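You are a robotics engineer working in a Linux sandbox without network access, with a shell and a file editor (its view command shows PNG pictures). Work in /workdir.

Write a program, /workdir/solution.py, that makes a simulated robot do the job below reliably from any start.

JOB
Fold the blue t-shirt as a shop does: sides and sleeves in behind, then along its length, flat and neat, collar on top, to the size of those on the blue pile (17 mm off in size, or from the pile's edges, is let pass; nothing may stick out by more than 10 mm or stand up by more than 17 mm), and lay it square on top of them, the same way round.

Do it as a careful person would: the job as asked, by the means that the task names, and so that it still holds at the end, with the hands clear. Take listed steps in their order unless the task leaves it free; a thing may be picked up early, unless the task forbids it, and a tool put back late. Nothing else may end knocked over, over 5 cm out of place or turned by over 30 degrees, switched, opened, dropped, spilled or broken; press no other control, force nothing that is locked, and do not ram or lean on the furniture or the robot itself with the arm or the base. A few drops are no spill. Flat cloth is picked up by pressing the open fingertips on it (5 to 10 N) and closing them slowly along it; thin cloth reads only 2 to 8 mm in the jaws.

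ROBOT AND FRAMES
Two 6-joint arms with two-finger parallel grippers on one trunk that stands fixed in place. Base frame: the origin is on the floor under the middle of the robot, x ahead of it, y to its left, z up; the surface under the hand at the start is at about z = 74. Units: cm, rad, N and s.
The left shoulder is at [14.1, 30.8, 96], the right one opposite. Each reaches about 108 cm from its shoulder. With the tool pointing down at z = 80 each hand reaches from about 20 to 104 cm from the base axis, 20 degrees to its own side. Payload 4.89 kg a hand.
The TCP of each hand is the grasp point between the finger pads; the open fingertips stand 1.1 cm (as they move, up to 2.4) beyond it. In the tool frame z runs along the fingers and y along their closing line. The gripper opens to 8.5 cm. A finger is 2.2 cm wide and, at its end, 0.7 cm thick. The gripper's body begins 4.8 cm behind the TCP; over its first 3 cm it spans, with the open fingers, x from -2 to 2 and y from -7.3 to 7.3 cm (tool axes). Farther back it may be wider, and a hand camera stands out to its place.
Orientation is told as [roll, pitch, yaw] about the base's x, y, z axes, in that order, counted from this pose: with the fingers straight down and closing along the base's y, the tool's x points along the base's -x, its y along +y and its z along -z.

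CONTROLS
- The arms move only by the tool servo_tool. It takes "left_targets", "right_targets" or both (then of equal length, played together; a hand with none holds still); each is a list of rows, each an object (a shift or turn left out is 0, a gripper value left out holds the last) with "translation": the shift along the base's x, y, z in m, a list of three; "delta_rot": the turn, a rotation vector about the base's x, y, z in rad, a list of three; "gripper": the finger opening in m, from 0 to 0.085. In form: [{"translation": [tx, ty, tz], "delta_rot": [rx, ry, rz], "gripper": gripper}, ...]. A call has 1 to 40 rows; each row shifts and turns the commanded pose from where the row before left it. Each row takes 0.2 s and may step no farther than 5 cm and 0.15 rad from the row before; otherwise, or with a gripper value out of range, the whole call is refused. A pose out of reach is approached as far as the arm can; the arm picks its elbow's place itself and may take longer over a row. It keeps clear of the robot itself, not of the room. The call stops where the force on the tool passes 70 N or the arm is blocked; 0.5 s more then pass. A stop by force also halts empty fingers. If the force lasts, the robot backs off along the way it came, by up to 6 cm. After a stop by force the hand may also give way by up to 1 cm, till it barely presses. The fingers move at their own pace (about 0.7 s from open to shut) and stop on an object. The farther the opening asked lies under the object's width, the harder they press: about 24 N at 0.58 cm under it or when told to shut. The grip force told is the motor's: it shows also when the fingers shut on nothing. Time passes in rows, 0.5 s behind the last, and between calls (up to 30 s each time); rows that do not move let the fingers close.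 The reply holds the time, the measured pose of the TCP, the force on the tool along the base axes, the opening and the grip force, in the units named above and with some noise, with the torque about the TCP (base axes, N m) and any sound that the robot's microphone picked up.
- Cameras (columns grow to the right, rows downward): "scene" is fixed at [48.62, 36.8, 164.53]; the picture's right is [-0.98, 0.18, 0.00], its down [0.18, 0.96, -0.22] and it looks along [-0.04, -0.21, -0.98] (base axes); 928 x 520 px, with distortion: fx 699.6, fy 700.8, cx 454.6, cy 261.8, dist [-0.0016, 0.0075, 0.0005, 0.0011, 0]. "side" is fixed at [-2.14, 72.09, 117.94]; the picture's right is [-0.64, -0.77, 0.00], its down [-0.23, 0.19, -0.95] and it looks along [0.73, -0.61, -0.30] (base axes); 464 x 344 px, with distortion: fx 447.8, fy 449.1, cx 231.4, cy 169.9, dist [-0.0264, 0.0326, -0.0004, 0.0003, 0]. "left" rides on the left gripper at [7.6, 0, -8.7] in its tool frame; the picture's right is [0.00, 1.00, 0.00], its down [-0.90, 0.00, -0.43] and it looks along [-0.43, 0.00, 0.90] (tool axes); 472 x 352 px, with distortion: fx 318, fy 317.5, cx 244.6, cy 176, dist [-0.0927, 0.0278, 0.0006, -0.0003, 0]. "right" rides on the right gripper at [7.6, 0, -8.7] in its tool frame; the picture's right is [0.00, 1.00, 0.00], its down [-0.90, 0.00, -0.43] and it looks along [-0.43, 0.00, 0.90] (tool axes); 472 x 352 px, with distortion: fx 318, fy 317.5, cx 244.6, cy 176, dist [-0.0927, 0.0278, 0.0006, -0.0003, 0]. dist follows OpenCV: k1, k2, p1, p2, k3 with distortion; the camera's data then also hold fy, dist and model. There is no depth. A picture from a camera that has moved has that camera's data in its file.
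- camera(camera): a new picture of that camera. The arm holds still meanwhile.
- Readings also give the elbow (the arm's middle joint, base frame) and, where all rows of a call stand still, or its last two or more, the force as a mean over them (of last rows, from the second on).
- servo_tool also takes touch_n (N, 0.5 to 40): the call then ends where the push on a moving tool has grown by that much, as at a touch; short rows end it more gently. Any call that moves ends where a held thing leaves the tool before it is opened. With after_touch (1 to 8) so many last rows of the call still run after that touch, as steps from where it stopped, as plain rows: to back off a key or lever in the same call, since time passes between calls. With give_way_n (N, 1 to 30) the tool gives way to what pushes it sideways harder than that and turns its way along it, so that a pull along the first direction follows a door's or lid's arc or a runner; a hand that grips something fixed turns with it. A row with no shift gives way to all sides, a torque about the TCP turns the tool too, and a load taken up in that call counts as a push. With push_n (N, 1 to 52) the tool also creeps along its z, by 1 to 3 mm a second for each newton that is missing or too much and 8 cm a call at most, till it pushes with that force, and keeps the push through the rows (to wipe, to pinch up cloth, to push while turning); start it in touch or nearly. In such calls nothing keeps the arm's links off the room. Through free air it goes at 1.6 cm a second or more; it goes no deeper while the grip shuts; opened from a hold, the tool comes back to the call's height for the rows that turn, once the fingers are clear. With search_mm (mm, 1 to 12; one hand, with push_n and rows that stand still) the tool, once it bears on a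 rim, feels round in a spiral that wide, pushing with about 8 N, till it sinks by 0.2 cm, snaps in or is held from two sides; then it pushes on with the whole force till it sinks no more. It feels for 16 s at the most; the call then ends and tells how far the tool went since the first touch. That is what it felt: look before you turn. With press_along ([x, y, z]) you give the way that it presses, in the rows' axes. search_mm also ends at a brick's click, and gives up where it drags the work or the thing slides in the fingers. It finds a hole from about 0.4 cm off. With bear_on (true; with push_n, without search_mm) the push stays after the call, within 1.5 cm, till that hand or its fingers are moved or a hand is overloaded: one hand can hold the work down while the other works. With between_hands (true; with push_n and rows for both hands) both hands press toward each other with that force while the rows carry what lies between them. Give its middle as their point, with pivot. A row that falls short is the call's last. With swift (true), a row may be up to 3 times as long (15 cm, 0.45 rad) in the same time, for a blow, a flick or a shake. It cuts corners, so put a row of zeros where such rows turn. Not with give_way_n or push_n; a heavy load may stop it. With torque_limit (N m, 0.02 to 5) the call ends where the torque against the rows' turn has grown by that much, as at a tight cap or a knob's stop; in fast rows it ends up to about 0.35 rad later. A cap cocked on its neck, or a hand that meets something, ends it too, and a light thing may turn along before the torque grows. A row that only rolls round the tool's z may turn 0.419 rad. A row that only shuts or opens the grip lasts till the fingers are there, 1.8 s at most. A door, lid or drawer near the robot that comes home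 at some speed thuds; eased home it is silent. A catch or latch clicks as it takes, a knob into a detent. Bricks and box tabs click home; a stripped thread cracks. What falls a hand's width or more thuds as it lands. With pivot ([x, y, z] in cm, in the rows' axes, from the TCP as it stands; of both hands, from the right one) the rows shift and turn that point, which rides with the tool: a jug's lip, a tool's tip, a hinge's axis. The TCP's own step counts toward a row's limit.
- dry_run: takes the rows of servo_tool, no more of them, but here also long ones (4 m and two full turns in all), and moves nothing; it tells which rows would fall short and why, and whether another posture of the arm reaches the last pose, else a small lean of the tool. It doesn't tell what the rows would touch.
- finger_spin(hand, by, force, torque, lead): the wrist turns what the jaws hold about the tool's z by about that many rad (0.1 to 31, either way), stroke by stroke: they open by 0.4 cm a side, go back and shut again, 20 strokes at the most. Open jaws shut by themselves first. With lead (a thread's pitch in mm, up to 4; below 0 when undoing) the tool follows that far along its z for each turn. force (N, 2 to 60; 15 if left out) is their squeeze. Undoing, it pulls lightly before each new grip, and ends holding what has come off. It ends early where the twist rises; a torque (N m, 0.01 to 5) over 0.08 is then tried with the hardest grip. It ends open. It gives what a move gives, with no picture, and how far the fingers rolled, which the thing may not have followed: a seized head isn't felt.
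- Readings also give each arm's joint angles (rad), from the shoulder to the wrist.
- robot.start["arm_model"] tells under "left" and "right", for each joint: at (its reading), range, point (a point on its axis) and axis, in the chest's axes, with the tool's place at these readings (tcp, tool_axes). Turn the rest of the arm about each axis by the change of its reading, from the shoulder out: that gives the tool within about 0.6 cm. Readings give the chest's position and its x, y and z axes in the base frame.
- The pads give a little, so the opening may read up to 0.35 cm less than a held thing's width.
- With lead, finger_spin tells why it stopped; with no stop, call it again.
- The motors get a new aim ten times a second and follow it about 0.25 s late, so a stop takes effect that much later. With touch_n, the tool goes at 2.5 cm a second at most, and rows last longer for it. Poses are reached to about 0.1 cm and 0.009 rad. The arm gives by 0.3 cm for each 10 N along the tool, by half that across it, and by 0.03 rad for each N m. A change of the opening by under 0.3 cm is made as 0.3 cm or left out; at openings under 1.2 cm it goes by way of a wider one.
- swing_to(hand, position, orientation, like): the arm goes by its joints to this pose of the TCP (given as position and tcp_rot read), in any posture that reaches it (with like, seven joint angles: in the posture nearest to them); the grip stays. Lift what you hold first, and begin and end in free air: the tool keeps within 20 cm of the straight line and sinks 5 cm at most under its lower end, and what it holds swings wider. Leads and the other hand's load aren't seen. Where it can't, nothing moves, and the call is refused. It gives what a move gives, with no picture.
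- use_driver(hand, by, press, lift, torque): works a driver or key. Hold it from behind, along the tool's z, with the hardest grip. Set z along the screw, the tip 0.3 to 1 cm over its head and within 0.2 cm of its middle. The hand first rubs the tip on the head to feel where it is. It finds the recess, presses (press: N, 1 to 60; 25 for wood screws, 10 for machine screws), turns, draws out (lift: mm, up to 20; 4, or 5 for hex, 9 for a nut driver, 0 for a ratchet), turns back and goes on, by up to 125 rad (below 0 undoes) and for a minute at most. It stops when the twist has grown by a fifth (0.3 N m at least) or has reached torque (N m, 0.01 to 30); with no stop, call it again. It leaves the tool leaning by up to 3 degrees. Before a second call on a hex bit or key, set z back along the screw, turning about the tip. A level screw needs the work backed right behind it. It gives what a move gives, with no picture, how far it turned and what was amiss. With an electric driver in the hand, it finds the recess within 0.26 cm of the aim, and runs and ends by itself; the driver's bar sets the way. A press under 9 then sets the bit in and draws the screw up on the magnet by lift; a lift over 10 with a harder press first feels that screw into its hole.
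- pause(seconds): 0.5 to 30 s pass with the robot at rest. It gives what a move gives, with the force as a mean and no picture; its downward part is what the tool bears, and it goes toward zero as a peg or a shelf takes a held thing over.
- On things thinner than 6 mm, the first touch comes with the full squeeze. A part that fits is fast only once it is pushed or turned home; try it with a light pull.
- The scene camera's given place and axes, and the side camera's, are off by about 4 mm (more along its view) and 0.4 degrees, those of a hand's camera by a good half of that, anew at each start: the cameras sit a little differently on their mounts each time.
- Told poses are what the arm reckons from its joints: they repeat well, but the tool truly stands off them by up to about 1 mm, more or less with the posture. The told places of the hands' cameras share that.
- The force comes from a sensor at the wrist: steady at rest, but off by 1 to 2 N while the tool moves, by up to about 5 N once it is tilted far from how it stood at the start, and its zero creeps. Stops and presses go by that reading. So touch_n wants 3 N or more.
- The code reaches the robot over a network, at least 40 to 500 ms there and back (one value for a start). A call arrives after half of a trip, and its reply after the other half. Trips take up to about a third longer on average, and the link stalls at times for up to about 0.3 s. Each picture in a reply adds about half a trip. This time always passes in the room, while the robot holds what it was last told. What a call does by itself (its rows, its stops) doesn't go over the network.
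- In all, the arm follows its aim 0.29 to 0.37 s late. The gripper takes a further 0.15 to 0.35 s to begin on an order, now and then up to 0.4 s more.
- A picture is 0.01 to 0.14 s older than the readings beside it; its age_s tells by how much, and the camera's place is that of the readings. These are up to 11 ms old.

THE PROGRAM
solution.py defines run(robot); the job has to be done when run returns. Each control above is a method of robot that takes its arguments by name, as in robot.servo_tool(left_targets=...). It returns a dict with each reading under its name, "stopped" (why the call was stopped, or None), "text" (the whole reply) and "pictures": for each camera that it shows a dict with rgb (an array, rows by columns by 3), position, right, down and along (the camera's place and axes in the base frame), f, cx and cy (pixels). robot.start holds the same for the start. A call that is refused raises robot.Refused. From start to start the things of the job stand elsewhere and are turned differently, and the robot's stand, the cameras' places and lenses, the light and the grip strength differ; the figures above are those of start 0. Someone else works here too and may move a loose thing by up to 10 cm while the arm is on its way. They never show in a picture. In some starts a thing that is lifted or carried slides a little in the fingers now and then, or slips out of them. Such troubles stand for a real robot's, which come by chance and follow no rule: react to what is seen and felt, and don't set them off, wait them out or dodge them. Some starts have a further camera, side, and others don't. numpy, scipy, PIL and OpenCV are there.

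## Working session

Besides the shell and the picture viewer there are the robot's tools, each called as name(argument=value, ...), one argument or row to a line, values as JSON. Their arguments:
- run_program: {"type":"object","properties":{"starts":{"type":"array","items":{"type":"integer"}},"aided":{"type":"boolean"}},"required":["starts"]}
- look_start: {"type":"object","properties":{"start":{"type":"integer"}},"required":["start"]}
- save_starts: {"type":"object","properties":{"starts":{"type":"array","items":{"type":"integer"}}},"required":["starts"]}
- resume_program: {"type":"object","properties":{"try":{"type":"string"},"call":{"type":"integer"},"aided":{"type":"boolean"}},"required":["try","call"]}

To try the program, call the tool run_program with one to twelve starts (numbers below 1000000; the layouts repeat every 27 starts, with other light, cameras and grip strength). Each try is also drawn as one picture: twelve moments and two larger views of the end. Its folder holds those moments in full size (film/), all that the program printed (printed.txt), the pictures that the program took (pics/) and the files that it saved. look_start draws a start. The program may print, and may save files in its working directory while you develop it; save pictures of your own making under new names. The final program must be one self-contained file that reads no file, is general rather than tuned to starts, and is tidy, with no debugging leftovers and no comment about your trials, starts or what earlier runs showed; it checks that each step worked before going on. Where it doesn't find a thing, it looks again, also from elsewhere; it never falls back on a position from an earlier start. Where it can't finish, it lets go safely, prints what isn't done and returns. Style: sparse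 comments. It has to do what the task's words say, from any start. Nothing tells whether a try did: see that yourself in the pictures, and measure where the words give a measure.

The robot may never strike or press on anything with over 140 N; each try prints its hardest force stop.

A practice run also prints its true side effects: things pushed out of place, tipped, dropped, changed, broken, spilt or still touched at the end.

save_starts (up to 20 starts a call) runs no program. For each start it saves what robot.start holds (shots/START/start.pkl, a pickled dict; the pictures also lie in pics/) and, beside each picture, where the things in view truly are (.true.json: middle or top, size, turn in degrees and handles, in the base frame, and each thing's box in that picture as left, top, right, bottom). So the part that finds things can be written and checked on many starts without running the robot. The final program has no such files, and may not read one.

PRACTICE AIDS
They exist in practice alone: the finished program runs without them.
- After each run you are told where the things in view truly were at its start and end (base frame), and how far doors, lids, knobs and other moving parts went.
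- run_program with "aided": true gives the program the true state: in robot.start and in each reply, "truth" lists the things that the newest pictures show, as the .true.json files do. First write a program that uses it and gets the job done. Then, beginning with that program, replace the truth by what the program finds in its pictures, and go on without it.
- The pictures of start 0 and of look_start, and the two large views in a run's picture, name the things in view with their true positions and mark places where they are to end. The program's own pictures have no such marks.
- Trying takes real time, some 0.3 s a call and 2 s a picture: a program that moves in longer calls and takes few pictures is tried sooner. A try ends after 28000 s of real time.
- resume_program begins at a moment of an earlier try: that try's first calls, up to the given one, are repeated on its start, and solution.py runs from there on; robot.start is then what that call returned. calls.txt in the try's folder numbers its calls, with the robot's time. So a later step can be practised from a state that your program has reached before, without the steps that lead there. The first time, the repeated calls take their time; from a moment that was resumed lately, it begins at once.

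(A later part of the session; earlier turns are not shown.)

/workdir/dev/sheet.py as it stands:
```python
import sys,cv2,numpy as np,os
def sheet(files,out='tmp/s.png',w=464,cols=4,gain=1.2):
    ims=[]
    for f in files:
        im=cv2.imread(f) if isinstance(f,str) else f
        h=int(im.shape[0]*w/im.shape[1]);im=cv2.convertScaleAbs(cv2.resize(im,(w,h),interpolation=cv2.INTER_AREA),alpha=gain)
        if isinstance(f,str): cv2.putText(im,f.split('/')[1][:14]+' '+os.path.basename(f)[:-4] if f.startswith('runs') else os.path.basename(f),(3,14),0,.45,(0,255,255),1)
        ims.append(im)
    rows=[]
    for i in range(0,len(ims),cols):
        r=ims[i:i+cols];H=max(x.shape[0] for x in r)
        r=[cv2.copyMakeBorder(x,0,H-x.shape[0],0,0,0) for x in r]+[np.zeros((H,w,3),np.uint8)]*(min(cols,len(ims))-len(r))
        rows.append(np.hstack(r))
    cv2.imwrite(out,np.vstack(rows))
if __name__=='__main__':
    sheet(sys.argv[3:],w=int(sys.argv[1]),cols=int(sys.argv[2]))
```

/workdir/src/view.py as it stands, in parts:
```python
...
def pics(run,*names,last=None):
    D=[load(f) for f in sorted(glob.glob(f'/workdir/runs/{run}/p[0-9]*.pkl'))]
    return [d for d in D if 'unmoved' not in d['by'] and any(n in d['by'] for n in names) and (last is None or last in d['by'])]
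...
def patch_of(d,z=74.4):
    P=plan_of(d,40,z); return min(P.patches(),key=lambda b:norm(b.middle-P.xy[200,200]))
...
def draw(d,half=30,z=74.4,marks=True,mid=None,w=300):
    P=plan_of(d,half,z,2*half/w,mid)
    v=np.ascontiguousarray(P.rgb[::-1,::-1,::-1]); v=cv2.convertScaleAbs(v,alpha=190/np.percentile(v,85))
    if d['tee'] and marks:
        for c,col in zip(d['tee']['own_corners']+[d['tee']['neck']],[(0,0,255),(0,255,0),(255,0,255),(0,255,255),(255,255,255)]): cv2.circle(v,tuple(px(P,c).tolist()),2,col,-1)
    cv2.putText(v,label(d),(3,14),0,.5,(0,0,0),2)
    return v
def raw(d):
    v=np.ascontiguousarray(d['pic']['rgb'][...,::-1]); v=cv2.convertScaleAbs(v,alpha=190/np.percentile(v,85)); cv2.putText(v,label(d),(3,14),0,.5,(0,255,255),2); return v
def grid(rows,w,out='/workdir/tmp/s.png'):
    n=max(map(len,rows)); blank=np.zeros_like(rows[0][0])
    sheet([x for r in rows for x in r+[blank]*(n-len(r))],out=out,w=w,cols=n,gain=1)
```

```bash
cd /workdir; cat src/a_rig.py
```

```text
"""Spreads a crumpled t-shirt, folds it as a shop does and lays it on the pile. Lengths are in cm."""
import itertools

import cv2
import numpy as np
from scipy import ndimage as ndi
from scipy.spatial.transform import Rotation as Rot

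HANDS = ("left", "right")
SIDE = {"left": 1, "right": -1}
TABLE = 74.0
FREE_DEPTH = 68.0
OPEN = 8.5
UP = np.array([0.0, 0.0, 1.0])
AHEAD = np.array([1.0, 0.0])
DOWN = np.diag([-1.0, 1.0, -1.0])
CAMERA_AT = np.array([7.6, 0.0, -8.7])
CAMERA_AXES = np.array([[0, -0.902, -0.431], [1, 0, 0], [0, -0.431, 0.902]])
STILL = {"translation": [0.0, 0.0, 1e-5]}


class Trouble(Exception):
    pass


def norm(v):
    return np.linalg.norm(v, axis=-1)


def unit(v):
    v = np.asarray(v, float)
    return v / (norm(v) + 1e-12)


def perp(v):
    return np.array([-v[1], v[0]])


def heading(angle):
    return np.array([np.cos(angle), np.sin(angle)])


def bearing(v):
    return np.arctan2(v[1], v[0])


def wrap(angle):
    return (angle + np.pi) % (2 * np.pi) - np.pi


def at(xy, z):
    return np.array([xy[0], xy[1], z], float)


def cross(a, b):
    return np.array([a[1] * b[2] - a[2] * b[1], a[2] * b[0] - a[0] * b[2], a[0] * b[1] - a[1] * b[0]])


def spin(axis, angle):
    return cv2.Rodrigues(unit(axis) * angle)[0]


def turn_between(R, S):
    return Rot.from_matrix(S @ R.T).as_rotvec()


def pointing(along, yaw=0.0):
    """The tool turned by yaw about the vertical, then leant the shortest way to point along."""
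    along = unit(along)
    return spin(cross(-UP, along), np.arccos(np.clip(-along[2], -1, 1))) @ spin(UP, yaw) @ DOWN


def yaw_of(R):
    return bearing((DOWN @ pointing(R[:, 2]).T @ R)[:, 1]) - np.pi / 2


def tip_length(opening):
    return np.sqrt(5.75 ** 2 - (opening / 2 - 0.55) ** 2) - 3.3


def tip_pose(tip, R, opening=0.0):
    """The pose that sets the point between the fingertips on tip."""
    return tip - tip_length(opening) * R[:, 2], R


def footing(xy, R, opening=0.0):
    """The pose in which the fingertips stand on the table on either side of xy."""
    return tip_pose(at(xy, TABLE + 1.1 * abs(R[2, 0]) + (opening / 2 + 0.7) * abs(R[2, 1])), R, opening)


class Box:
    """A rectangle seen from above; u runs across it to the left, v along it toward the collar."""

    def __init__(self, middle, along, width=0.0, length=0.0, top=TABLE):
        self.middle, self.along, self.across = np.asarray(middle, float), unit(along), perp(unit(along))
        self.width, self.length, self.top = width, length, top

    def local(self, xy):
        return (xy - self.middle) @ np.array([self.across, self.along]).T

    def place(self, u, v):
        return self.middle + u * self.across + v * self.along

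    def turned(self, quarters):
        """The same rectangle with its axes turned to the right by no or one quarter turn."""
        return Box(self.middle, -self.across, self.length, self.width, self.top) if quarters else self

    def corners(self, margin=0.0):
        return np.array([self.place(u * (self.width / 2 + margin), v * (self.length / 2 + margin))
                         for u, v in ((1, 1), (1, -1), (-1, -1), (-1, 1))])

    def distance(self, points):
        outside = np.column_stack([abs(self.local(points[:, :2])), points[:, 2]])
        return norm(np.maximum(outside - [self.width / 2, self.length / 2, self.top], 0))


class Arm:
    """Closed-form model of one arm with its elbow up, for reach and clearance."""

    BALLS = ((7.0, 8), (5.0, 8), (5.5, 3), (5.0, 3), (4.8, 5), (2.4, 3), (2.8, 2), (1.6, 2))
    RADII = np.concatenate([np.full(n, radius) for radius, n in BALLS])
    ROD = np.concatenate([np.full(n, i) for i, (_, n) in enumerate(BALLS)])
    SHARE = np.concatenate([np.linspace(0, 1, n) for _, n in BALLS])[:, None]
    HAND = np.array([[0, -3.8, -5.8], [0, 3.8, -5.8], [5, 0, -11], [8.3, 0, -10.3], [0, -1.5, 0], [0, 1.5, 0]])

    def __init__(self, hand, start):
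        model = start["arm_model"][hand]
        point = np.array(model["point"]) + start["chest position"]
        across = unit(model["axis"][1])
        self.base = point[0]
        self.upper, self.fore = norm(cross(point[3] - point[1], across)), norm(cross(point[4] - point[3], across))
        self.offset = (point[5] - point[0]) @ across
        self.link = abs((point[6] - point[5]) @ unit(model["axis"][5]))
        self.tool = abs((np.array(model["tcp"]) + start["chest position"] - point[5]) @ unit(model["axis"][6]))

    def swing(self, p, R):
        d = (p - self.tool * R[:, 2] - self.base)[:2]
        return bearing(d) - np.arcsin(self.offset / max(norm(d), 28))

    def yaw(self, p, R):
        """The tool's yaw, counted so that it doesn't pass the last joint's stop."""
        swing = self.swing(p, R)
        return swing + wrap(yaw_of(R) - swing)

    def balls(self, p, R):
        """Balls (x, y, z, radius) that fill the arm at this pose, or None if it is out of reach."""
        wrist = p - self.tool * R[:, 2]
        out = at(heading(self.swing(p, R)), 0)
        across = cross(UP, out)
        link = cross(R[:, 2], across)
        if norm((wrist - self.base)[:2]) < 28 or norm(link) < 0.4 or R[:, 0] @ unit(link) > 0.98:
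            return None
        bend, inner = wrist - self.link * unit(link), self.offset * across
        fore = bend - inner
        run, rise = (fore - self.base) @ out, (fore - self.base)[2]
        span = np.hypot(run, rise)
        if not 20 < span < self.upper + self.fore - 1.0:
            return None
        lift = np.arctan2(rise, run) + np.arccos(
            (self.upper ** 2 + span ** 2 - self.fore ** 2) / (2 * self.upper * span))
        elbow = self.base + self.upper * (out * np.cos(lift) + UP * np.sin(lift))
        rods = np.vstack([self.base + inner, elbow + inner, elbow, fore, fore, bend, bend, wrist + 2 * unit(link),
                          wrist - 2 * R[:, 2], p - 9 * R[:, 2], p + self.HAND @ R.T]).reshape(-1, 2, 3)[self.ROD]
        return np.column_stack([rods[:, 0] + self.SHARE * (rods[:, 1] - rods[:, 0]), self.RADII])


def gap(a, b):
    return (norm(a[:, None, :3] - b[None, :, :3]) - a[:, None, 3] - b[None, :, 3]).min()


class Rig:
    """Moves the two arms along ways, which are lists of poses (position, rotation)."""

    def __init__(self, robot):
        self.robot = robot
        self.last = robot.start
        self.arm = {hand: Arm(hand, robot.start) for hand in HANDS}
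        self.wall = np.inf
        self.pile = None

    def pose(self, hand):
        R = Rot.from_euler("xyz", self.last[hand + "_tcp_rot"]).as_matrix() @ DOWN
        return np.array(self.last[hand + "_position"], float), R

    def push(self, hand):
        return self.last[hand + "_contact_force"][2]

    def holds(self, hand):
        return 0.08 < self.last[hand + "_opening"] < 2.5

    def picture(self, hand):
        return self.robot.camera(camera=hand)["pictures"][hand]

    def servo(self, rows, **options):
        self.last = self.robot.servo_tool(**{hand + "_targets": r for hand, r in rows.items()}, **options)

    def balls(self, hand, pose):
        """The arm's balls at a pose that it reaches without touching table, wall or pile, else None."""
        b = self.arm[hand].balls(*pose)
        if b is None or (b[:, 0] + b[:, 3]).max() > self.wall or (b[8:-2, 2] - b[8:-2, 3]).min() < TABLE + 0.5:
            return None
        return b if self.pile is None or (self.pile.distance(b) - b[:, 3]).min() > 0.5 else None

    def reaching(self, hand, p, R):
        """The pose at p, leant from R just as far as the arm needs to get there."""
        axis = cross(at(p - self.arm[hand].base, 0), UP)
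        for lean in sorted(np.arange(-20, 28) * 0.04, key=abs):
            pose = p, spin(axis, lean) @ R
            if self.balls(hand, pose) is not None:
                return pose
        return p, R

    def steps(self, ways, speed):
        """Cuts the ways into steps of one row each, the hands in time with each other."""
        steps = {hand: [self.pose(hand)] for hand in ways}
        for i in range(max(map(len, ways.values()))):
            legs = {hand: (steps[hand][-1], way[min(i, len(way) - 1)]) for hand, way in ways.items()}
            yaws = {hand: [self.arm[hand].yaw(*pose) for pose in leg] for hand, leg in legs.items()}
            n = np.ceil(max(max(norm(q - p) / speed, np.hypot(np.ptp(yaws[hand]), norm(S[:, 2] - R[:, 2])) / 0.135, 0.1)
                            for hand, ((p, R), (q, S)) in legs.items()))
            for k in itertools.count(1):
                share, behind = min(k / n, 1), 0
                for hand, ((p, R), (q, S)) in legs.items():
                    aim = pointing(R[:, 2] + share * (S[:, 2] - R[:, 2]), np.interp(share, (0, 1), yaws[hand]))
                    place, aim = self.reaching(hand, p + share * (q - p), aim)
                    turn = turn_between(steps[hand][-1][1], aim)
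                    steps[hand].append((place, spin(turn, min(norm(turn), 0.148)) @ steps[hand][-1][1]))
                    behind = max(behind, norm(turn))
                if share == 1 and behind <= 0.148:
                    break
        return steps

    def follow(self, steps, grip=None, **options):
        """Plays the steps and tells whether the hands got to their ends."""
        rows = {hand: [{"translation": ((q - p) / 100).tolist(), "delta_rot": turn_between(R, S).tolist()}
                       for (p, R), (q, S) in zip(way, way[1:])] for hand, way in steps.items()}
        if grip is not None:
            for hand in rows:
                rows[hand][0]["gripper"] = grip / 100
        for i in range(0, max(map(len, rows.values())), 40):
            self.servo({hand: r[i:i + 40] for hand, r in rows.items()}, **options)
            ends = {hand: way[min(i + 40, len(way) - 1)][0] for hand, way in steps.items()}
            if self.last["stopped"] or any(norm((self.pose(hand)[0] - p) * [1, 1, 0.5]) > 1.5 for hand, p in ends.items()):
                return False
        return True

    def move(self, ways, speed=4.8, **options):
        return self.follow(self.steps(ways, speed), **options)

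    def clearance(self, steps):
        least = np.inf
        for poses in zip(*steps.values()):
            balls = [self.balls(hand, pose) for hand, pose in zip(steps, poses)]
            least = min(least, -1.0 if any(b is None for b in balls) else gap(*balls))
        return least

    def home(self, hand, y=0.0):
        """A pose well to the hand's own side of y."""
        return np.array([42.0, SIDE[hand] * np.clip(SIDE[hand] * y + 48, 42, 100), TABLE + 38]), DOWN

    def travel(self, goals, grip=None):
        """Takes empty hands to these poses, over all that is on the table and past each other."""
        def over(poses):
            return {hand: (at(p, max(p[2], TABLE + 14.5)), R) for hand, (p, R) in poses.items()}

        def differ(a, b):
            return any(norm(a[hand][0] - b[hand][0]) > 0.3 or norm(a[hand][1] - b[hand][1]).max() > 0.03 for hand in a)

        for _ in range(3):
            now = {hand: self.pose(hand) for hand in HANDS}
            first, last = over(now), over({**now, **goals})
            homes = {hand: self.home(hand) for hand in HANDS}
            detours = [[], [{**first, "left": last["left"]}], [{**first, "right": last["right"]}], [homes]]
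            best = -np.inf, None
            for detour in detours:
                stops = [now, first, *detour, last, {**last, **goals}]
                stops = [b for a, b in zip(stops, stops[1:]) if differ(a, b)] or stops[-1:]
                steps = self.steps({hand: [stop[hand] for stop in stops] for hand in HANDS}, 4.8)
                best = max(best, (self.clearance(steps), steps), key=lambda option: option[0])
                if best[0] > 1:
                    break
            if self.follow(best[1], grip=grip):
                return
        raise Trouble("the arms can't get to their place")

    def choose(self, jobs):
        """Shares one or two jobs, each a list of (cost, way), between the hands: the cheapest ways that are free."""
        def free(hand, job):
            found = []
            for cost, way in sorted(job, key=lambda option: option[0]):
                balls = list(itertools.takewhile(lambda b: b is not None, (self.balls(hand, pose) for pose in way)))
                if len(balls) == len(way):
                    found.append((cost - 0.004 * SIDE[hand] * way[0][0][1], way, balls))
                if len(found) == (1 if len(jobs) == 1 else 20):
                    break
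            return found

        options = [(order, combo) for order in itertools.permutations(HANDS, len(jobs))
                   for combo in itertools.product(*map(free, order, jobs))]
        for order, combo in sorted(options, key=lambda option: sum(o[0] for o in option[1])):
            if len(combo) == 1 or min(map(gap, combo[0][2], combo[1][2])) > 1.0:
                return {hand: o[1] for hand, o in zip(order, combo)}
        return None
```

```bash
cd /workdir; cat src/b_sight.py; cat src/dev.py src/v1.py src/mk.sh src/view.py; cat tmp/t5.py
```

```text
def project(pic, points):
    d = np.asarray(points, float) - pic["position"]
    depth = d @ np.asarray(pic["along"])
    x, y = (d @ np.asarray(pic[axis]) / np.maximum(depth, 1e-3) for axis in ("right", "down"))
    k1, k2, p1, p2, k3 = pic.get("dist", np.zeros(5))
    r2 = np.minimum(x * x + y * y, 1.5)
    radial = 1 + r2 * (k1 + r2 * (k2 + r2 * k3))
    u = pic["f"] * (x * radial + 2 * p1 * x * y + p2 * (r2 + 2 * x * x)) + pic["cx"]
    v = pic.get("fy", pic["f"]) * (y * radial + p1 * (r2 + 2 * y * y) + 2 * p2 * x * y) + pic["cy"]
    return np.where((depth > 1)[..., None], np.stack([u, v], -1), -1e4)


def camera_pose(eye, target, ahead=AHEAD):
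    """The tool's pose that sets its camera at eye, looking at target, with ahead toward the fingers."""
    along = unit(target - eye)
    right = unit(cross(at(ahead, 0), along))
    R = Rot.from_matrix(np.column_stack([right, cross(along, right), along]) @ CAMERA_AXES.T).as_matrix()
    return eye - R @ CAMERA_AT, R


def finger_blocks(pose, opening):
    p, R = pose
    y, z = opening / 2 - 0.15, tip_length(opening) + 0.15
    spans = (((-1.25, 1.25), (y, y + 1.2), (z - 4.3, z)), ((-1.2, 1.2), (y, y + 2.1), (z - 5.9, z - 2.2)),
             ((-1.7, 1.7), (y, y + 3.5), (z - 6.3, z - 4.1)))
    return [p + np.array(list(itertools.product(*span))) * [1, side, 1] @ R.T for span in spans for side in (-1, 1)]


def unhidden(pic, blocks):
    """The pixels of a picture that none of the blocks (corners of convex bodies) covers."""
    free = np.full(pic["rgb"].shape[:2], 255, np.uint8)
    for corners in blocks:
        pixels = project(pic, corners)
        if abs(pixels).max() < 9000:
            cv2.fillConvexPoly(free, cv2.convexHull(pixels.astype(np.int32)), 0)
    return free


class Plan:
    """A picture redrawn as seen from straight above, on a level plane; rows run along x, columns along y."""

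    def __init__(self, pic, free, middle, z, plain=None, half=45.0, cell=0.2):
        self.eye, self.z, self.cell = np.asarray(pic["position"], float), z, cell
        self.origin = np.asarray(middle[:2], float) - half
        n = int(2 * half / cell)
        self.xy = self.origin + cell * np.stack(np.mgrid[:n, :n], -1)
        u, v = project(pic, np.dstack([self.xy, np.full((n, n), z)])).astype(np.float32).transpose(2, 0, 1)
        self.rgb = cv2.remap(pic["rgb"], u, v, cv2.INTER_LINEAR, borderMode=cv2.BORDER_REPLICATE)
        self.seen = cv2.remap(free, u, v, cv2.INTER_LINEAR) > 250
        r, g, b = cv2.GaussianBlur(self.rgb.astype(np.float32), (0, 0), 0.7).transpose(2, 0, 1) + 6
        self.grey = (r + g + b) / 3
        blueness = (b - r) / (b + r)
        if plain is None or half > 20:
            plain = np.median(blueness[self.seen & (self.grey >= np.percentile(self.grey[self.seen], 65))])
        self.plain = plain
        blueness -= plain
        self.motif = self.seen & (blueness < -0.22) & (self.grey > 50)
        blue = ndi.binary_opening(self.seen & (blueness > 0.27), iterations=2)
        around_motif = ndi.binary_dilation(self.motif, iterations=round(0.9 / cell))
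        self.cloth = ndi.binary_fill_holes(blue | around_motif & ndi.binary_closing(blue, iterations=round(5 / cell)))

    def patches(self, least=90.0):
        labels, n = ndi.label(self.cloth)
        areas = np.bincount(labels.ravel()) * self.cell ** 2
        return [Patch(self, labels == i) for i in range(1, n + 1) if areas[i] > least]

    def sample(self, field, xy):
        index = (np.asarray(xy, float) - self.origin) / self.cell
        return ndi.map_coordinates(field.astype(np.float32), np.moveaxis(index, -1, 0), order=1, mode="nearest")

    def near_edge(self):
        """(certainty, x) of the table's edge on the robot's side: a step from dark floor to light top."""
        grey = np.log(self.grey)
        usable = self.seen & ~ndi.binary_dilation(self.cloth, iterations=round(3 / self.cell))
        usable = usable[4:] & usable[:-4]
        step = np.where(usable, np.clip(grey[4:] - grey[:-4], -0.3, 0.3), 0).sum(1)
        step = ndi.uniform_filter1d(step / np.maximum(usable.sum(1), 40 / self.cell), 3)
        x = self.xy[2:-2, 0, 0]
        row = np.where((x > 17.5) & (x < 70), step, 0).argmax()
        return step[row], x[row]


class Patch:
    """One patch of cloth in a plan."""

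    def __init__(self, plan, mask):
        self.plan, self.mask = plan, mask
        self.area = mask.sum() * plan.cell ** 2
        self.middle = plan.xy[mask].mean(0)
        line = max(cv2.findContours(mask.astype(np.uint8), cv2.RETR_EXTERNAL, cv2.CHAIN_APPROX_NONE)[0], key=len)
        self.outline = (plan.origin + plan.cell * line[:, 0, ::-1]).astype(np.float32)
        rim = ndi.binary_dilation(mask, iterations=3)
        self.whole = plan.seen[rim].all() and not (rim[[0, -1]].any() or rim[:, [0, -1]].any())
        motif = plan.motif & mask
        self.motif = plan.xy[motif].mean(0) if motif.sum() * plan.cell ** 2 > 8 else None
        self.squareness = self.area / np.prod(cv2.minAreaRect(self.outline)[1])

    def tips(self):
        return cv2.approxPolyDP(cv2.convexHull(self.outline), 0.4, True)[:, 0].astype(float)

    def ends(self):
        d = norm(self.outline[:, None] - self.outline[None])
        return self.outline[list(np.unravel_index(d.argmax(), d.shape))].astype(float)

    def inward(self, tip, reach=4.0):
        inside = self.plan.xy[self.mask]
        return unit(inside[norm(inside - tip) < reach].mean(0) - tip)

    def extent(self, box, axis, sign, places):
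        """How far the patch goes from the box's middle along +-u (axis 0) or +-v (1), at places on the other axis."""
        q = box.local(self.outline)
        near = abs(q[:, 1 - axis] - np.asarray(places, float)[..., None]) < 0.25
        return np.where(near, sign * q[:, axis], -50).max(-1) + self.plan.cell / 2

    def squared(self, box, rows):
        """The box moved and turned to lie midway between the patch's sides at these rows."""
        for _ in range(2):
            left, right = self.extent(box, 0, 1, rows), self.extent(box, 0, -1, rows)
            slope, shift = np.polyfit(rows, (left - right) / 2, 1)
            box = Box(box.place(shift, 0), box.along + slope * box.across, np.median(left + right))
        return box

    def box(self, toward):
        """The rectangle of a folded shirt whose collar lies about toward that way."""
        middle, size, angle = cv2.minAreaRect(self.outline)
        turns = max(range(4), key=lambda k: heading(np.radians(angle + 90 * k)) @ toward)
        box = self.squared(Box(middle, heading(np.radians(angle + 90 * turns))), np.linspace(-0.36, 0.3, 20) * size[turns % 2])
        columns = np.linspace(-0.4, 0.4, 40) * box.width
        low, high = np.median(self.extent(box, 1, -1, columns)), self.extent(box, 1, 1, columns).max()
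        return Box(box.place(0, (high - low) / 2), box.along, box.width, high + low)

    def hem(self):
        """(fit, box) of the patch's squarest end as wide as a hem; the box's middle is the hem's middle."""
        u, v = np.meshgrid(np.arange(-22, 22, 0.5), np.arange(-4, 19, 0.5))
        best = 0.0, None
        for a, b in itertools.permutations(self.tips(), 2):
            box = Box((a + b) / 2, perp(b - a), norm(b - a))
            if 22 < box.width < 34 and box.local(self.middle)[1] > 12:
                cloth = self.plan.sample(self.mask, box.place(u[..., None], v[..., None])) > 0.5
                model = (v > 0) & (abs(u) < box.width / 2 + 0.05 * v)
                best = max(best, ((cloth & model).sum() / (cloth | model).sum(), box), key=lambda option: option[0])
        return best

    def corner(self, box, side):
        """The patch's corner at that end of the hem."""
        q = box.local(self.outline)
        return self.outline[np.where(q[:, 1] < 8, side * q[:, 0] - q[:, 1], -99).argmax()].astype(float)

    def spread(self, hem):
        """The box of a spread shirt, with its middle on the hem and its whole length."""
        box = self.squared(hem, np.linspace(2, 21, 20))
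        low = np.median(self.extent(box, 1, -1, np.linspace(-11, 11, 23)))
        return Box(box.place(0, -low), box.along, box.width, box.local(self.outline)[:, 1].max() + low)


def crossing(first, second):
    """Where the sight lines to the motif in two patches meet."""
    eyes = [patch.plan.eye for patch in (first, second)]
    rays = [at(patch.motif, patch.plan.z) - eye for patch, eye in zip((first, second), eyes)]
    share = np.linalg.lstsq(np.column_stack([rays[0], -rays[1]]), eyes[1] - eyes[0], rcond=None)[0]
    return eyes[0] + share[0] * rays[0]


import time, pickle, json, traceback
_T0 = time.time()
def log(*a):
    with open("log.txt", "a") as f:
        print("[%4.0f]" % (time.time() - _T0), *[np.round(np.asarray(x, float), 2).tolist() if isinstance(x, (np.ndarray, float, np.floating)) else x for x in a], file=f)
_servo = Rig.servo
def _logged(self, rows, **o):
    _servo(self, rows, **o)
    r = self.last
    self.calls = getattr(self, "calls", 0) + 1
    extra = [l for l in r["text"].split("\n") if l and not l.startswith(("left_", "right_", "chest", "time", "left joints", "right joints"))]
    log("#%d t=%.1f n=%d" % (self.calls, r["time"], len(next(iter(rows.values())))), o or "", *[(h[0], r[h + "_position"], r[h + "_opening"], r[h + "_contact_force"]) for h in rows], *extra)
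Rig.servo = _logged
def _picture(self, camera):
    r = self.robot.camera(camera=camera)
    self.calls = getattr(self, "calls", 0) + 1
    t = [x for x in r.get("truth") or [] if x["name"] == "blue t-shirt"]
    log("#%d pic" % self.calls, camera, *[(x["centre"], x["top_z"]) for x in t])
    pic = r["pictures"][camera]
    if type(self.robot).__name__ != "Mock":
        pickle.dump(dict(pic=pic, pose=self.pose(camera) if camera in HANDS else None, truth=r.get("truth"), camera=camera, by=[f.name for f in traceback.extract_stack()][-7:-1]), open("p%03d.pkl" % self.calls, "wb"))
    return pic
Rig.picture = _picture
_ARM = {'left': {'point': [[6.0, 42.0, 0.0], [8.95, 28.52, 0.0], [8.95, 28.52, 0.0], [3.4, 40.71, 42.41], [40.27, 48.77, 31.8], [42.98, 36.36, 31.8], [52.76, 38.49, 21.81]], 'axis': [[0.0, 0.0, -1.0], [-0.2134, 0.977, 0.0], [0.0, 0.0, 0.0], [-0.2134, 0.977, 0.0], [0.2134, -0.977, 0.0], [0.977, 0.2134, 0.0008], [-0.0009, 0.0005, 1.0]], 'tcp': [52.77, 38.49, 7.6]}, 'right': {'point': [[6.0, -42.0, 0.0], [3.12, -28.5, 0.0], [3.12, -28.5, 0.0], [14.6, -39.45, 41.55], [51.75, -31.52, 31.87], [49.1, -19.1, 31.87], [58.86, -17.02, 21.85]], 'axis': [[0.0, 0.0, 1.0], [-0.2087, 0.978, 0.0], [0.0, 0.0, 0.0], [-0.2087, 0.978, 0.0], [0.2087, -0.978, 0.0], [-0.978, -0.2087, 0.0019], [-0.0019, -0.0004, -1.0]], 'tcp': [58.83, -17.02, 7.64]}}
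_init = Rig.__init__
def _init2(self, robot):
    robot.start.setdefault("arm_model", _ARM)
    robot.start.setdefault("chest position", [0, 0, 96])
    _init(self, robot)
Rig.__init__ = _init2
_STARTS = [[42.2, 51.7, 101.6, 55.9, 4.5, 102.4], [50.6, 57.3, 99.9, 56.0, 1.3, 101.4], [66.0, 20.6, 105.9, 65.2, -35.5, 102.2], [39.6, 51.1, 108.2, 55.9, 3.7, 106.2], [52.8, 38.5, 103.6, 58.8, -17.0, 103.6], [35.0, 50.9, 101.3, 47.2, 4.8, 99.6], [53.4, 17.1, 103.6, 55.1, -24.7, 109.0], [47.8, 60.6, 100.0, 46.9, 7.2, 105.6], [36.0, 50.8, 106.0, 55.9, 3.9, 99.7], [40.8, 62.4, 109.9, 55.5, 7.7, 102.7], [41.0, 62.0, 106.0, 47.0, 6.2, 106.9], [41.0, 50.0, 105.2, 47.0, 6.5, 99.7], [53.4, 58.4, 104.9, 56.1, 0.3, 100.6], [61.6, 22.2, 104.4, 59.2, -35.9, 101.0], [51.1, 55.1, 109.3, 38.5, 5.0, 109.2], [47.2, -4.8, 110.6, 52.7, -56.1, 101.0], [39.9, 50.9, 105.8, 56.0, 1.7, 108.7], [54.8, 11.9, 109.5, 62.6, -30.5, 105.6], [46.0, 64.4, 103.2, 55.9, 3.9, 103.8], [52.0, 54.2, 104.8, 47.3, 3.3, 110.2], [41.3, 57.6, 104.3, 46.8, 7.7, 105.7], [58.9, 22.5, 104.0, 54.5, -13.2, 108.0], [44.5, 46.9, 103.3, 47.0, 6.3, 101.7], [49.5, 41.6, 109.1, 55.8, -5.0, 108.5], [47.0, 55.5, 105.4, 47.3, 4.0, 100.9], [37.2, 52.9, 109.0, 47.2, 3.9, 110.5], [54.0, 27.2, 106.8, 55.4, -21.8, 110.0]]
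def layout_of(robot):
    return int(norm(np.array(_STARTS) - np.r_[robot.start["left_position"], robot.start["right_position"]]).argmin())

def side_view(f, target, offsets=((-8, -30, 12),)):
    rig = f.rig
    for off in offsets:
        eye = np.asarray(target) + off
        for hand in HANDS:
            d = unit((np.asarray(target) - eye)[:2])
            for a in (0, .5, -.5, 1, -1, 1.57, -1.57, np.pi):
                along = unit(target - eye); right = unit(cross(along, UP)); down = cross(along, right)
                right, down = right * np.cos(a) + down * np.sin(a), down * np.cos(a) - right * np.sin(a)
                R = Rot.from_matrix(np.column_stack([right, down, along]) @ CAMERA_AXES.T).as_matrix()
                pose = eye - R @ CAMERA_AT, R
                if R[2, 2] < -0.6 and pose[0][2] > 87 and all(rig.balls(hand, (pose[0] + k * UP, R)) is not None for k in (0, 3)):
                    other = HANDS[hand == "left"]
                    rig.travel({hand: pose, other: rig.home(other, eye[1])})
                    rig.picture(hand)
                    return

_run = run
def run(robot):
    n = layout_of(robot)
    G = globals()
    var = {4: (1, .8, 8, 0), 0: (1, .5, 11, 0), 3: (1, 1.1, 6, 0), 6: (1, .8, 8, 1), 9: (1, .5, 6, 1), 13: (1, 1.1, 11, 0), 2: (1, .8, 6, 1), 15: (1, .8, 8, 0),
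           1: (1, .8, 11, 1), 8: (0, .8, 6, 0), 22: (1, .5, 8, 0), 23: (0, 1.1, 8, 1)}.get(n, (1, .8, 8, 0))
    G["DIP"], LENGTH_FOLD["tilt"], G["CROSSING"] = var[:3]
    G["APPROACHES"] = (1,) if var[3] else (0, 1)
    log("layout", n, var)
    check = Folder.check
    def check2(f, motif):
        check(f, motif)
        side_view(f, at(f.pile.middle, 81), ((-6, -27, 19), (-25, -10, 19)))
    Folder.check = check2
    _run(robot)
    Folder.check = check
    print(n, var, round(time.time() - _T0))
#!/bin/bash
# mk.sh [extra.py ...] : dev build;  mk.sh final : clean build
cd /workdir/src
if [ "$1" = final ]; then cat a_rig.py b_sight.py c_job.py | grep -v '#D$' > ../solution.py; else cat a_rig.py b_sight.py c_job.py dev.py "$@" > ../solution.py; fi
python3 -m py_compile ../solution.py && echo built
import sys,glob,pickle,os
sys.path.insert(0,'/workdir/dev')
exec(open('/workdir/src/a_rig.py').read()+open('/workdir/src/b_sight.py').read())
from sheet import sheet
def load(f):
    d=pickle.load(open(f,'rb')); pic=d['pic']; d['f']=f
    d['free']=unhidden(pic,finger_blocks(d['pose'],8.5)) if d['pose'] is not None else np.full(pic['rgb'].shape[:2],255,np.uint8)
    d['tee']=([t for t in d['truth'] or [] if t['name']=='blue t-shirt'] or [None])[0]
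    d['pile']=sorted([t for t in d['truth'] or [] if t['name']!='blue t-shirt'],key=lambda t:-t['centre'][2])
    return d
def pics(run,*names,last=None):
    D=[load(f) for f in sorted(glob.glob(f'/workdir/runs/{run}/p[0-9]*.pkl'))]
    return [d for d in D if 'unmoved' not in d['by'] and any(n in d['by'] for n in names) and (last is None or last in d['by'])]
def axis_point(pic,z=74.4):
    return (pic['position']+pic['along']*(z-pic['position'][2])/pic['along'][2])[:2]
def plan_of(d,half=30,z=74.4,cell=0.2,mid=None):
    if mid is None:
        mid=axis_point(d['pic'],z)-[5,0]
        B=Plan(d['pic'],d['free'],mid,z).patches()
        if B: mid=min(B,key=lambda b:norm(b.middle-mid)).middle
    return Plan(d['pic'],d['free'],mid,z,half=half,cell=cell)
def patch_of(d,z=74.4):
    P=plan_of(d,40,z); return min(P.patches(),key=lambda b:norm(b.middle-P.xy[200,200]))
def px(P,xy):
    i=(np.asarray(xy)[...,:2]-P.origin)/P.cell; n=P.rgb.shape[0]
    return np.round(np.stack([n-1-i[...,1],n-1-i[...,0]],-1)).astype(np.int32)
def label(d): return d['f'].split('/')[-2].replace('start','s')+' '+d['f'].split('/')[-1][1:4]+(' %.1f'%d['tee']['top_z'] if d['tee'] else '')
def draw(d,half=30,z=74.4,marks=True,mid=None,w=300):
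    P=plan_of(d,half,z,2*half/w,mid)
    v=np.ascontiguousarray(P.rgb[::-1,::-1,::-1]); v=cv2.convertScaleAbs(v,alpha=190/np.percentile(v,85))
    if d['tee'] and marks:
        for c,col in zip(d['tee']['own_corners']+[d['tee']['neck']],[(0,0,255),(0,255,0),(255,0,255),(0,255,255),(255,255,255)]): cv2.circle(v,tuple(px(P,c).tolist()),2,col,-1)
    cv2.putText(v,label(d),(3,14),0,.5,(0,0,0),2)
    return v
def raw(d):
    v=np.ascontiguousarray(d['pic']['rgb'][...,::-1]); v=cv2.convertScaleAbs(v,alpha=190/np.percentile(v,85)); cv2.putText(v,label(d),(3,14),0,.5,(0,255,255),2); return v
def grid(rows,w,out='/workdir/tmp/s.png'):
    n=max(map(len,rows)); blank=np.zeros_like(rows[0][0])
    sheet([x for r in rows for x in r+[blank]*(n-len(r))],out=out,w=w,cols=n,gain=1)
import sys; sys.path.insert(0,'/workdir/src')
from view import *
rows=[]
for s in (0,3,6,9,13,1,8,22):
    r=f'014_start{s}'; P=pics(r,'package')
    rows.append([draw(pics(r,'fold_side')[-1],24,w=240,marks=False),draw(P[0],16,75.4,w=240,marks=False),draw(P[-1],16,75.4,w=240,marks=False),draw(pics(r,'check')[0],17,81.4,w=240,marks=False)])
grid([rows[i]+rows[i+1] for i in range(0,8,2)],240,'/workdir/tmp/s1.png')
R=[raw(d) for s in (0,3,6,9,13,1,8,22) for d in pics(f'014_start{s}','side_view')]
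grid([R[:4],R[4:]],472,'/workdir/tmp/s2.png')
```

```bash
cd /workdir; ls runs | tr '\n' ' '; ls runs/014_start9; python3 tmp/t5.py; grep -v "^\[....\] #" runs/014_start9/log.txt; cat runs/014_start9/printed.txt
```

```text
002_start1 004_start4 005_start13 005_start17 005_start21 005_start26 005_start4 005_start6 006_start0 006_start1 006_start13 006_start15 006_start17 006_start19 006_start2 006_start21 006_start3 006_start4 006_start6 006_start9 007_start4 008_start4 009_start4 010_start4 011_start4 012_start4 013_start4 014_start0 014_start1 014_start13 014_start15 014_start2 014_start22 014_start23 014_start3 014_start4 014_start6 014_start8 014_start9 calls.txt
film
film.png
log.txt
p002.pkl
p003.pkl
p004.pkl
p005.pkl
p007.pkl
p009.pkl
p011.pkl
p013.pkl
p015.pkl
p024.pkl
p026.pkl
p035.pkl
p037.pkl
p043.pkl
p045.pkl
p051.pkl
p053.pkl
p059.pkl
p065.pkl
p067.pkl
p073.pkl
p075.pkl
p081.pkl
p083.pkl
pics
printed.txt
solution.py
[   0] layout 9 (1, 0.5, 6, 1)
[  13] survey [[0.3, 18.8], [0.3, 18.8]] [([41.0, 43.0], 298, True, False, 0.73), ([47.0, 84.0], 385, False, True, 0.86)]
[  26] pile [47.78, 84.21] -2.89 18.24 22.36 79.46 [0.35, -4.19]
[  26] edge, spot 18.8 [34.0, 0.0]
[  32] spread 0 335.2 0.0 None
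[  38] changed 0.07 2115
[ 268] span 27.97
[ 372] spread 1 1208.24 0.93 None
[ 372] flat? 29.23 41.92 [0.81, 0.86, 0.9, 0.98, 0.94, 0.9] [21.04, 20.38] 1208.24
[ 378] changed 0.04 2159
[ 483] span 26.81
[ 600] spread 2 1389.16 0.94 None
[ 600] flat? 31.25 43.26 [0.91, 0.96, 1.01, 1.02, 0.97, 0.93] [20.3, 23.94] 1389.16
[ 600] beyond 1 [5.85, 10.51]
[ 606] changed 0.02 2129
[ 716] beyond 1 [-0.23, -0.77]
[ 716] first crease -0.03 9.44
[ 716] beyond -1 [6.87, 13.65]
[ 722] changed 0.05 2124
[ 826] beyond -1 [0.43, 0.42]
[ 826] strip [56.22, 0.78] 2.13 19.32 43.44
[ 834] changed 0.05 2160
[1021] package [42.46, 0.56] -176.57 20.05 22.16 [0.32, -3.34] 0.92
[1021] off stage 1 -1.1 56.66 3.03
[1021] slide left 1.15 [42.46, 0.56] [43.58, 16.52] 3.03
[1157] pile [47.74, 84.21] -2.81 18.23 22.26 79.46 [0.37, -4.14]
[1164] package [43.66, 16.8] -14.28 19.6 22.73 [-0.12, -3.62] 0.91
[1164] off stage 1 -0.77 40.61 0.2
[1164] slide left -0.15 [43.66, 16.8] [46.42, 57.33] 0.2
[1277] package [46.38, 57.1] -2.11 19.52 22.68 [-0.11, -3.59] 0.92
[1277] off stage 1 -0.03 0.28 -0.01
[1281] changed 0.03 2194
[1445] package [47.57, 83.75] -1.92 20.62 22.96 [-0.06, -3.44] 0.91
[1445] on pile [-0.47, -0.15] 0.89 [-0.47, 0.0]
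9 (1, 0.5, 6, 1) 1455
```

View /workdir/tmp/s1.png

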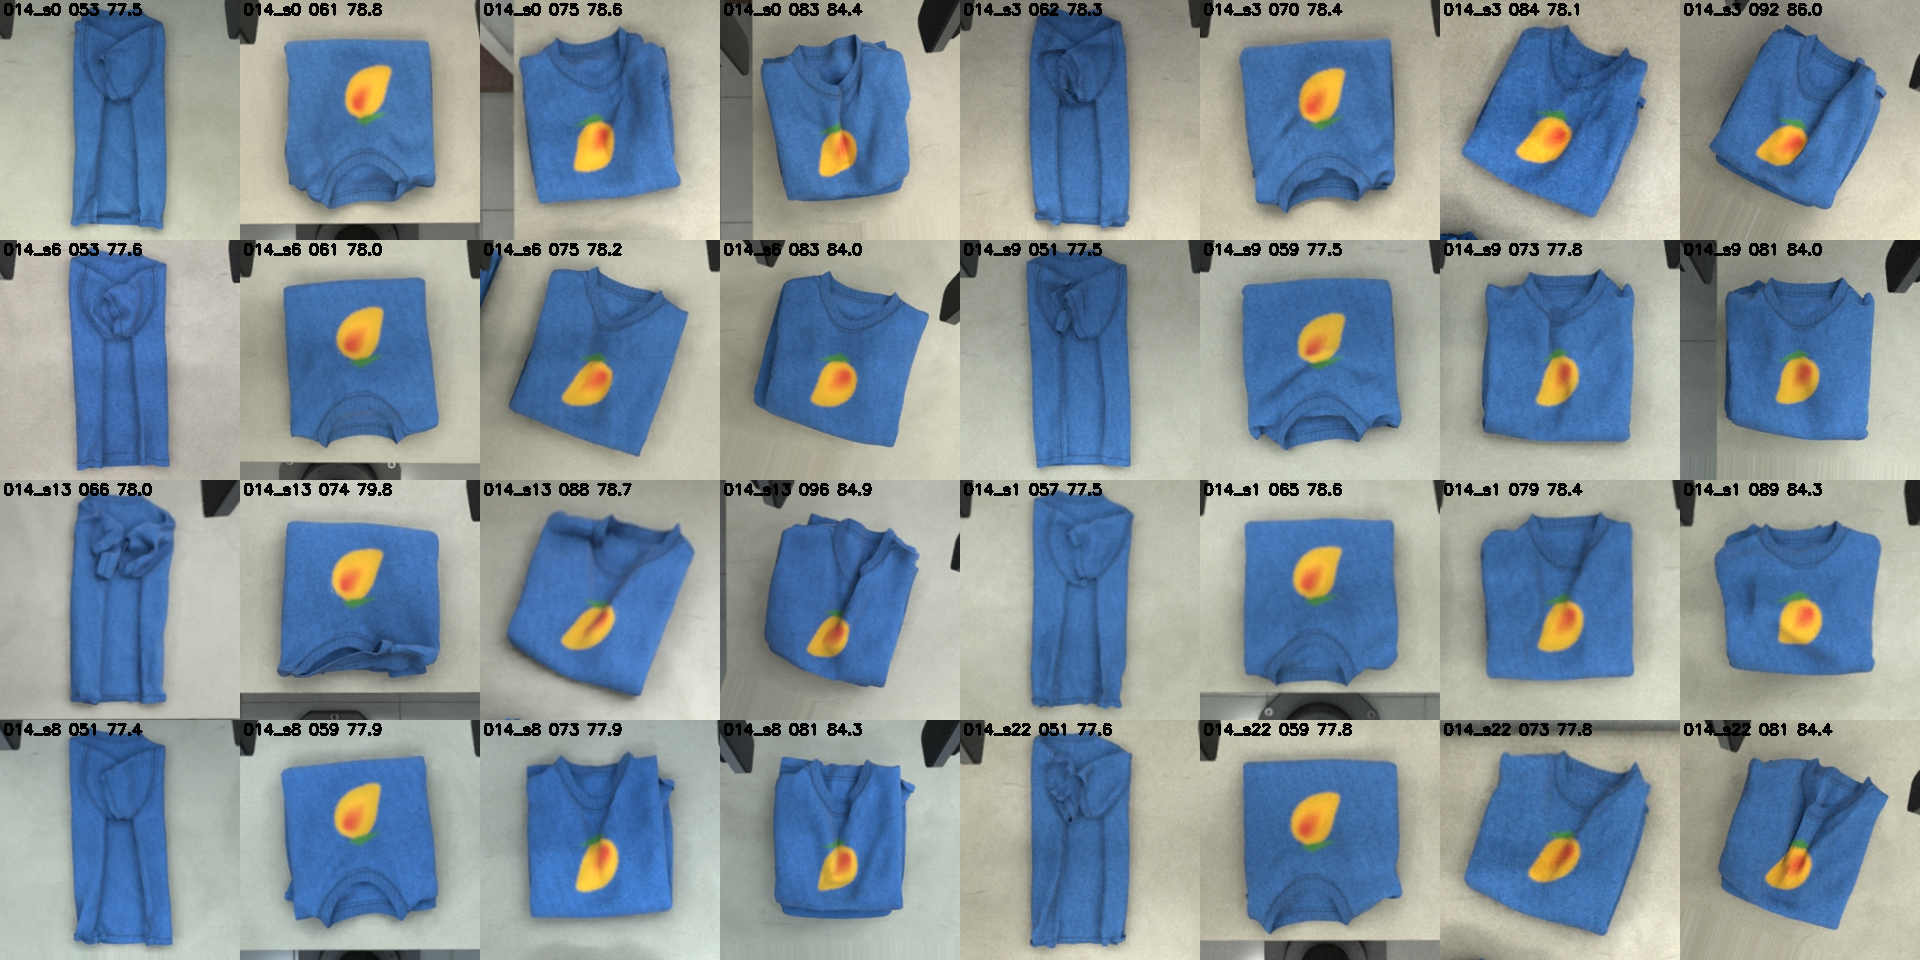

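View /workdir/tmp/s2.png

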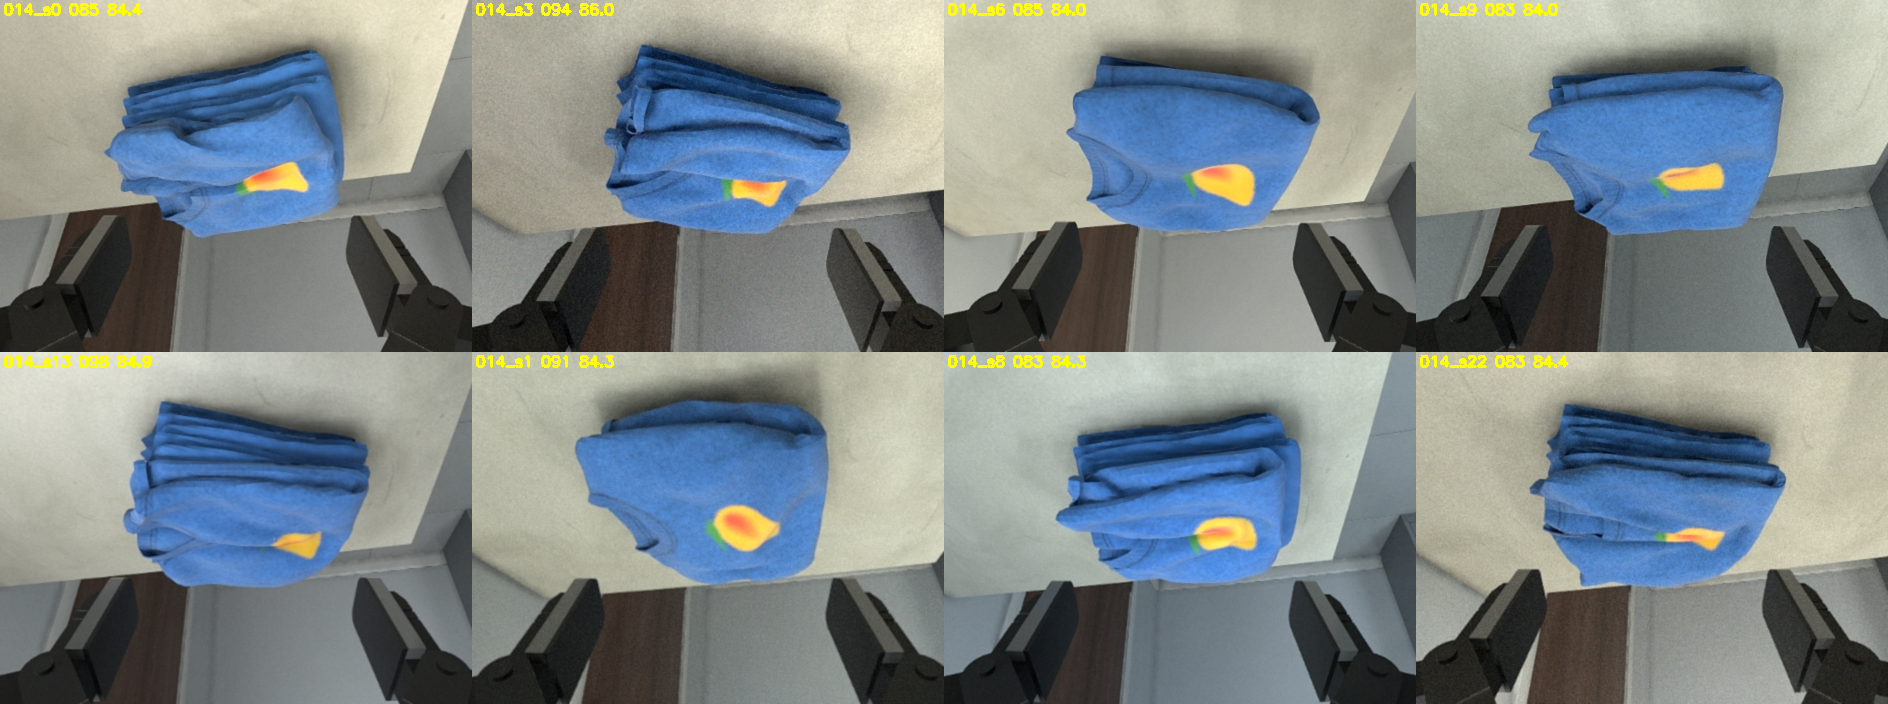

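```bash
cd /workdir; cat > tmp/t6.py <<'E'
import sys; sys.path.insert(0,'/workdir/src')
from view import *
rows=[]
for s in (0,6,9,8):
    r=f'014_start{s}'; P=pics(r,'fold_side')
    row=[]
    for d in P[:2]:
        p=patch_of(d); row.append(draw(d,13,75,w=400,marks=False,mid=p.middle+[9,0]))
    rows.append(row)
grid([rows[0]+rows[1],rows[2]+rows[3]],400,'/workdir/tmp/s1.png')
d=pics('014_start6','side_view')[0]; cv2.imwrite('/workdir/tmp/s2.png',cv2.resize(raw(d),None,fx=2,fy=2))
E
python3 tmp/t6.py; cat runs/014_start9/calls.txt | head -100 | cut -c1-150 | sed -n 14,60p
```

```text
14 17.7 s servo_tool
15 17.9 s camera
16 19.4 s servo_tool
17 28.4 s servo_tool
18 32.9 s servo_tool
19 35.3 s servo_tool
20 41.4 s servo_tool
21 44.3 s servo_tool
22 45.6 s servo_tool
23 49.4 s servo_tool
24 49.6 s camera
25 52.9 s servo_tool
26 53.1 s camera
27 54.6 s servo_tool
28 59.4 s servo_tool
29 62.2 s servo_tool
30 64.5 s servo_tool
31 72.6 s servo_tool
32 74.6 s servo_tool
33 75.8 s servo_tool
34 80.6 s servo_tool
35 80.7 s camera
36 85.2 s servo_tool
37 85.4 s camera
38 86.9 s servo_tool
39 89.1 s servo_tool
40 93.3 s servo_tool
41 96.3 s servo_tool
42 100.0 s servo_tool
43 100.1 s camera
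44 103.7 s servo_tool
45 103.9 s camera
46 105.4 s servo_tool
47 107.6 s servo_tool
48 110.9 s servo_tool
49 113.9 s servo_tool
50 118.9 s servo_tool
51 119.0 s camera
52 123.3 s servo_tool
53 123.4 s camera
54 125.0 s servo_tool
55 127.8 s servo_tool
56 132.4 s servo_tool
57 135.2 s servo_tool
58 139.1 s servo_tool
59 139.2 s camera
60 143.5 s servo_tool
```

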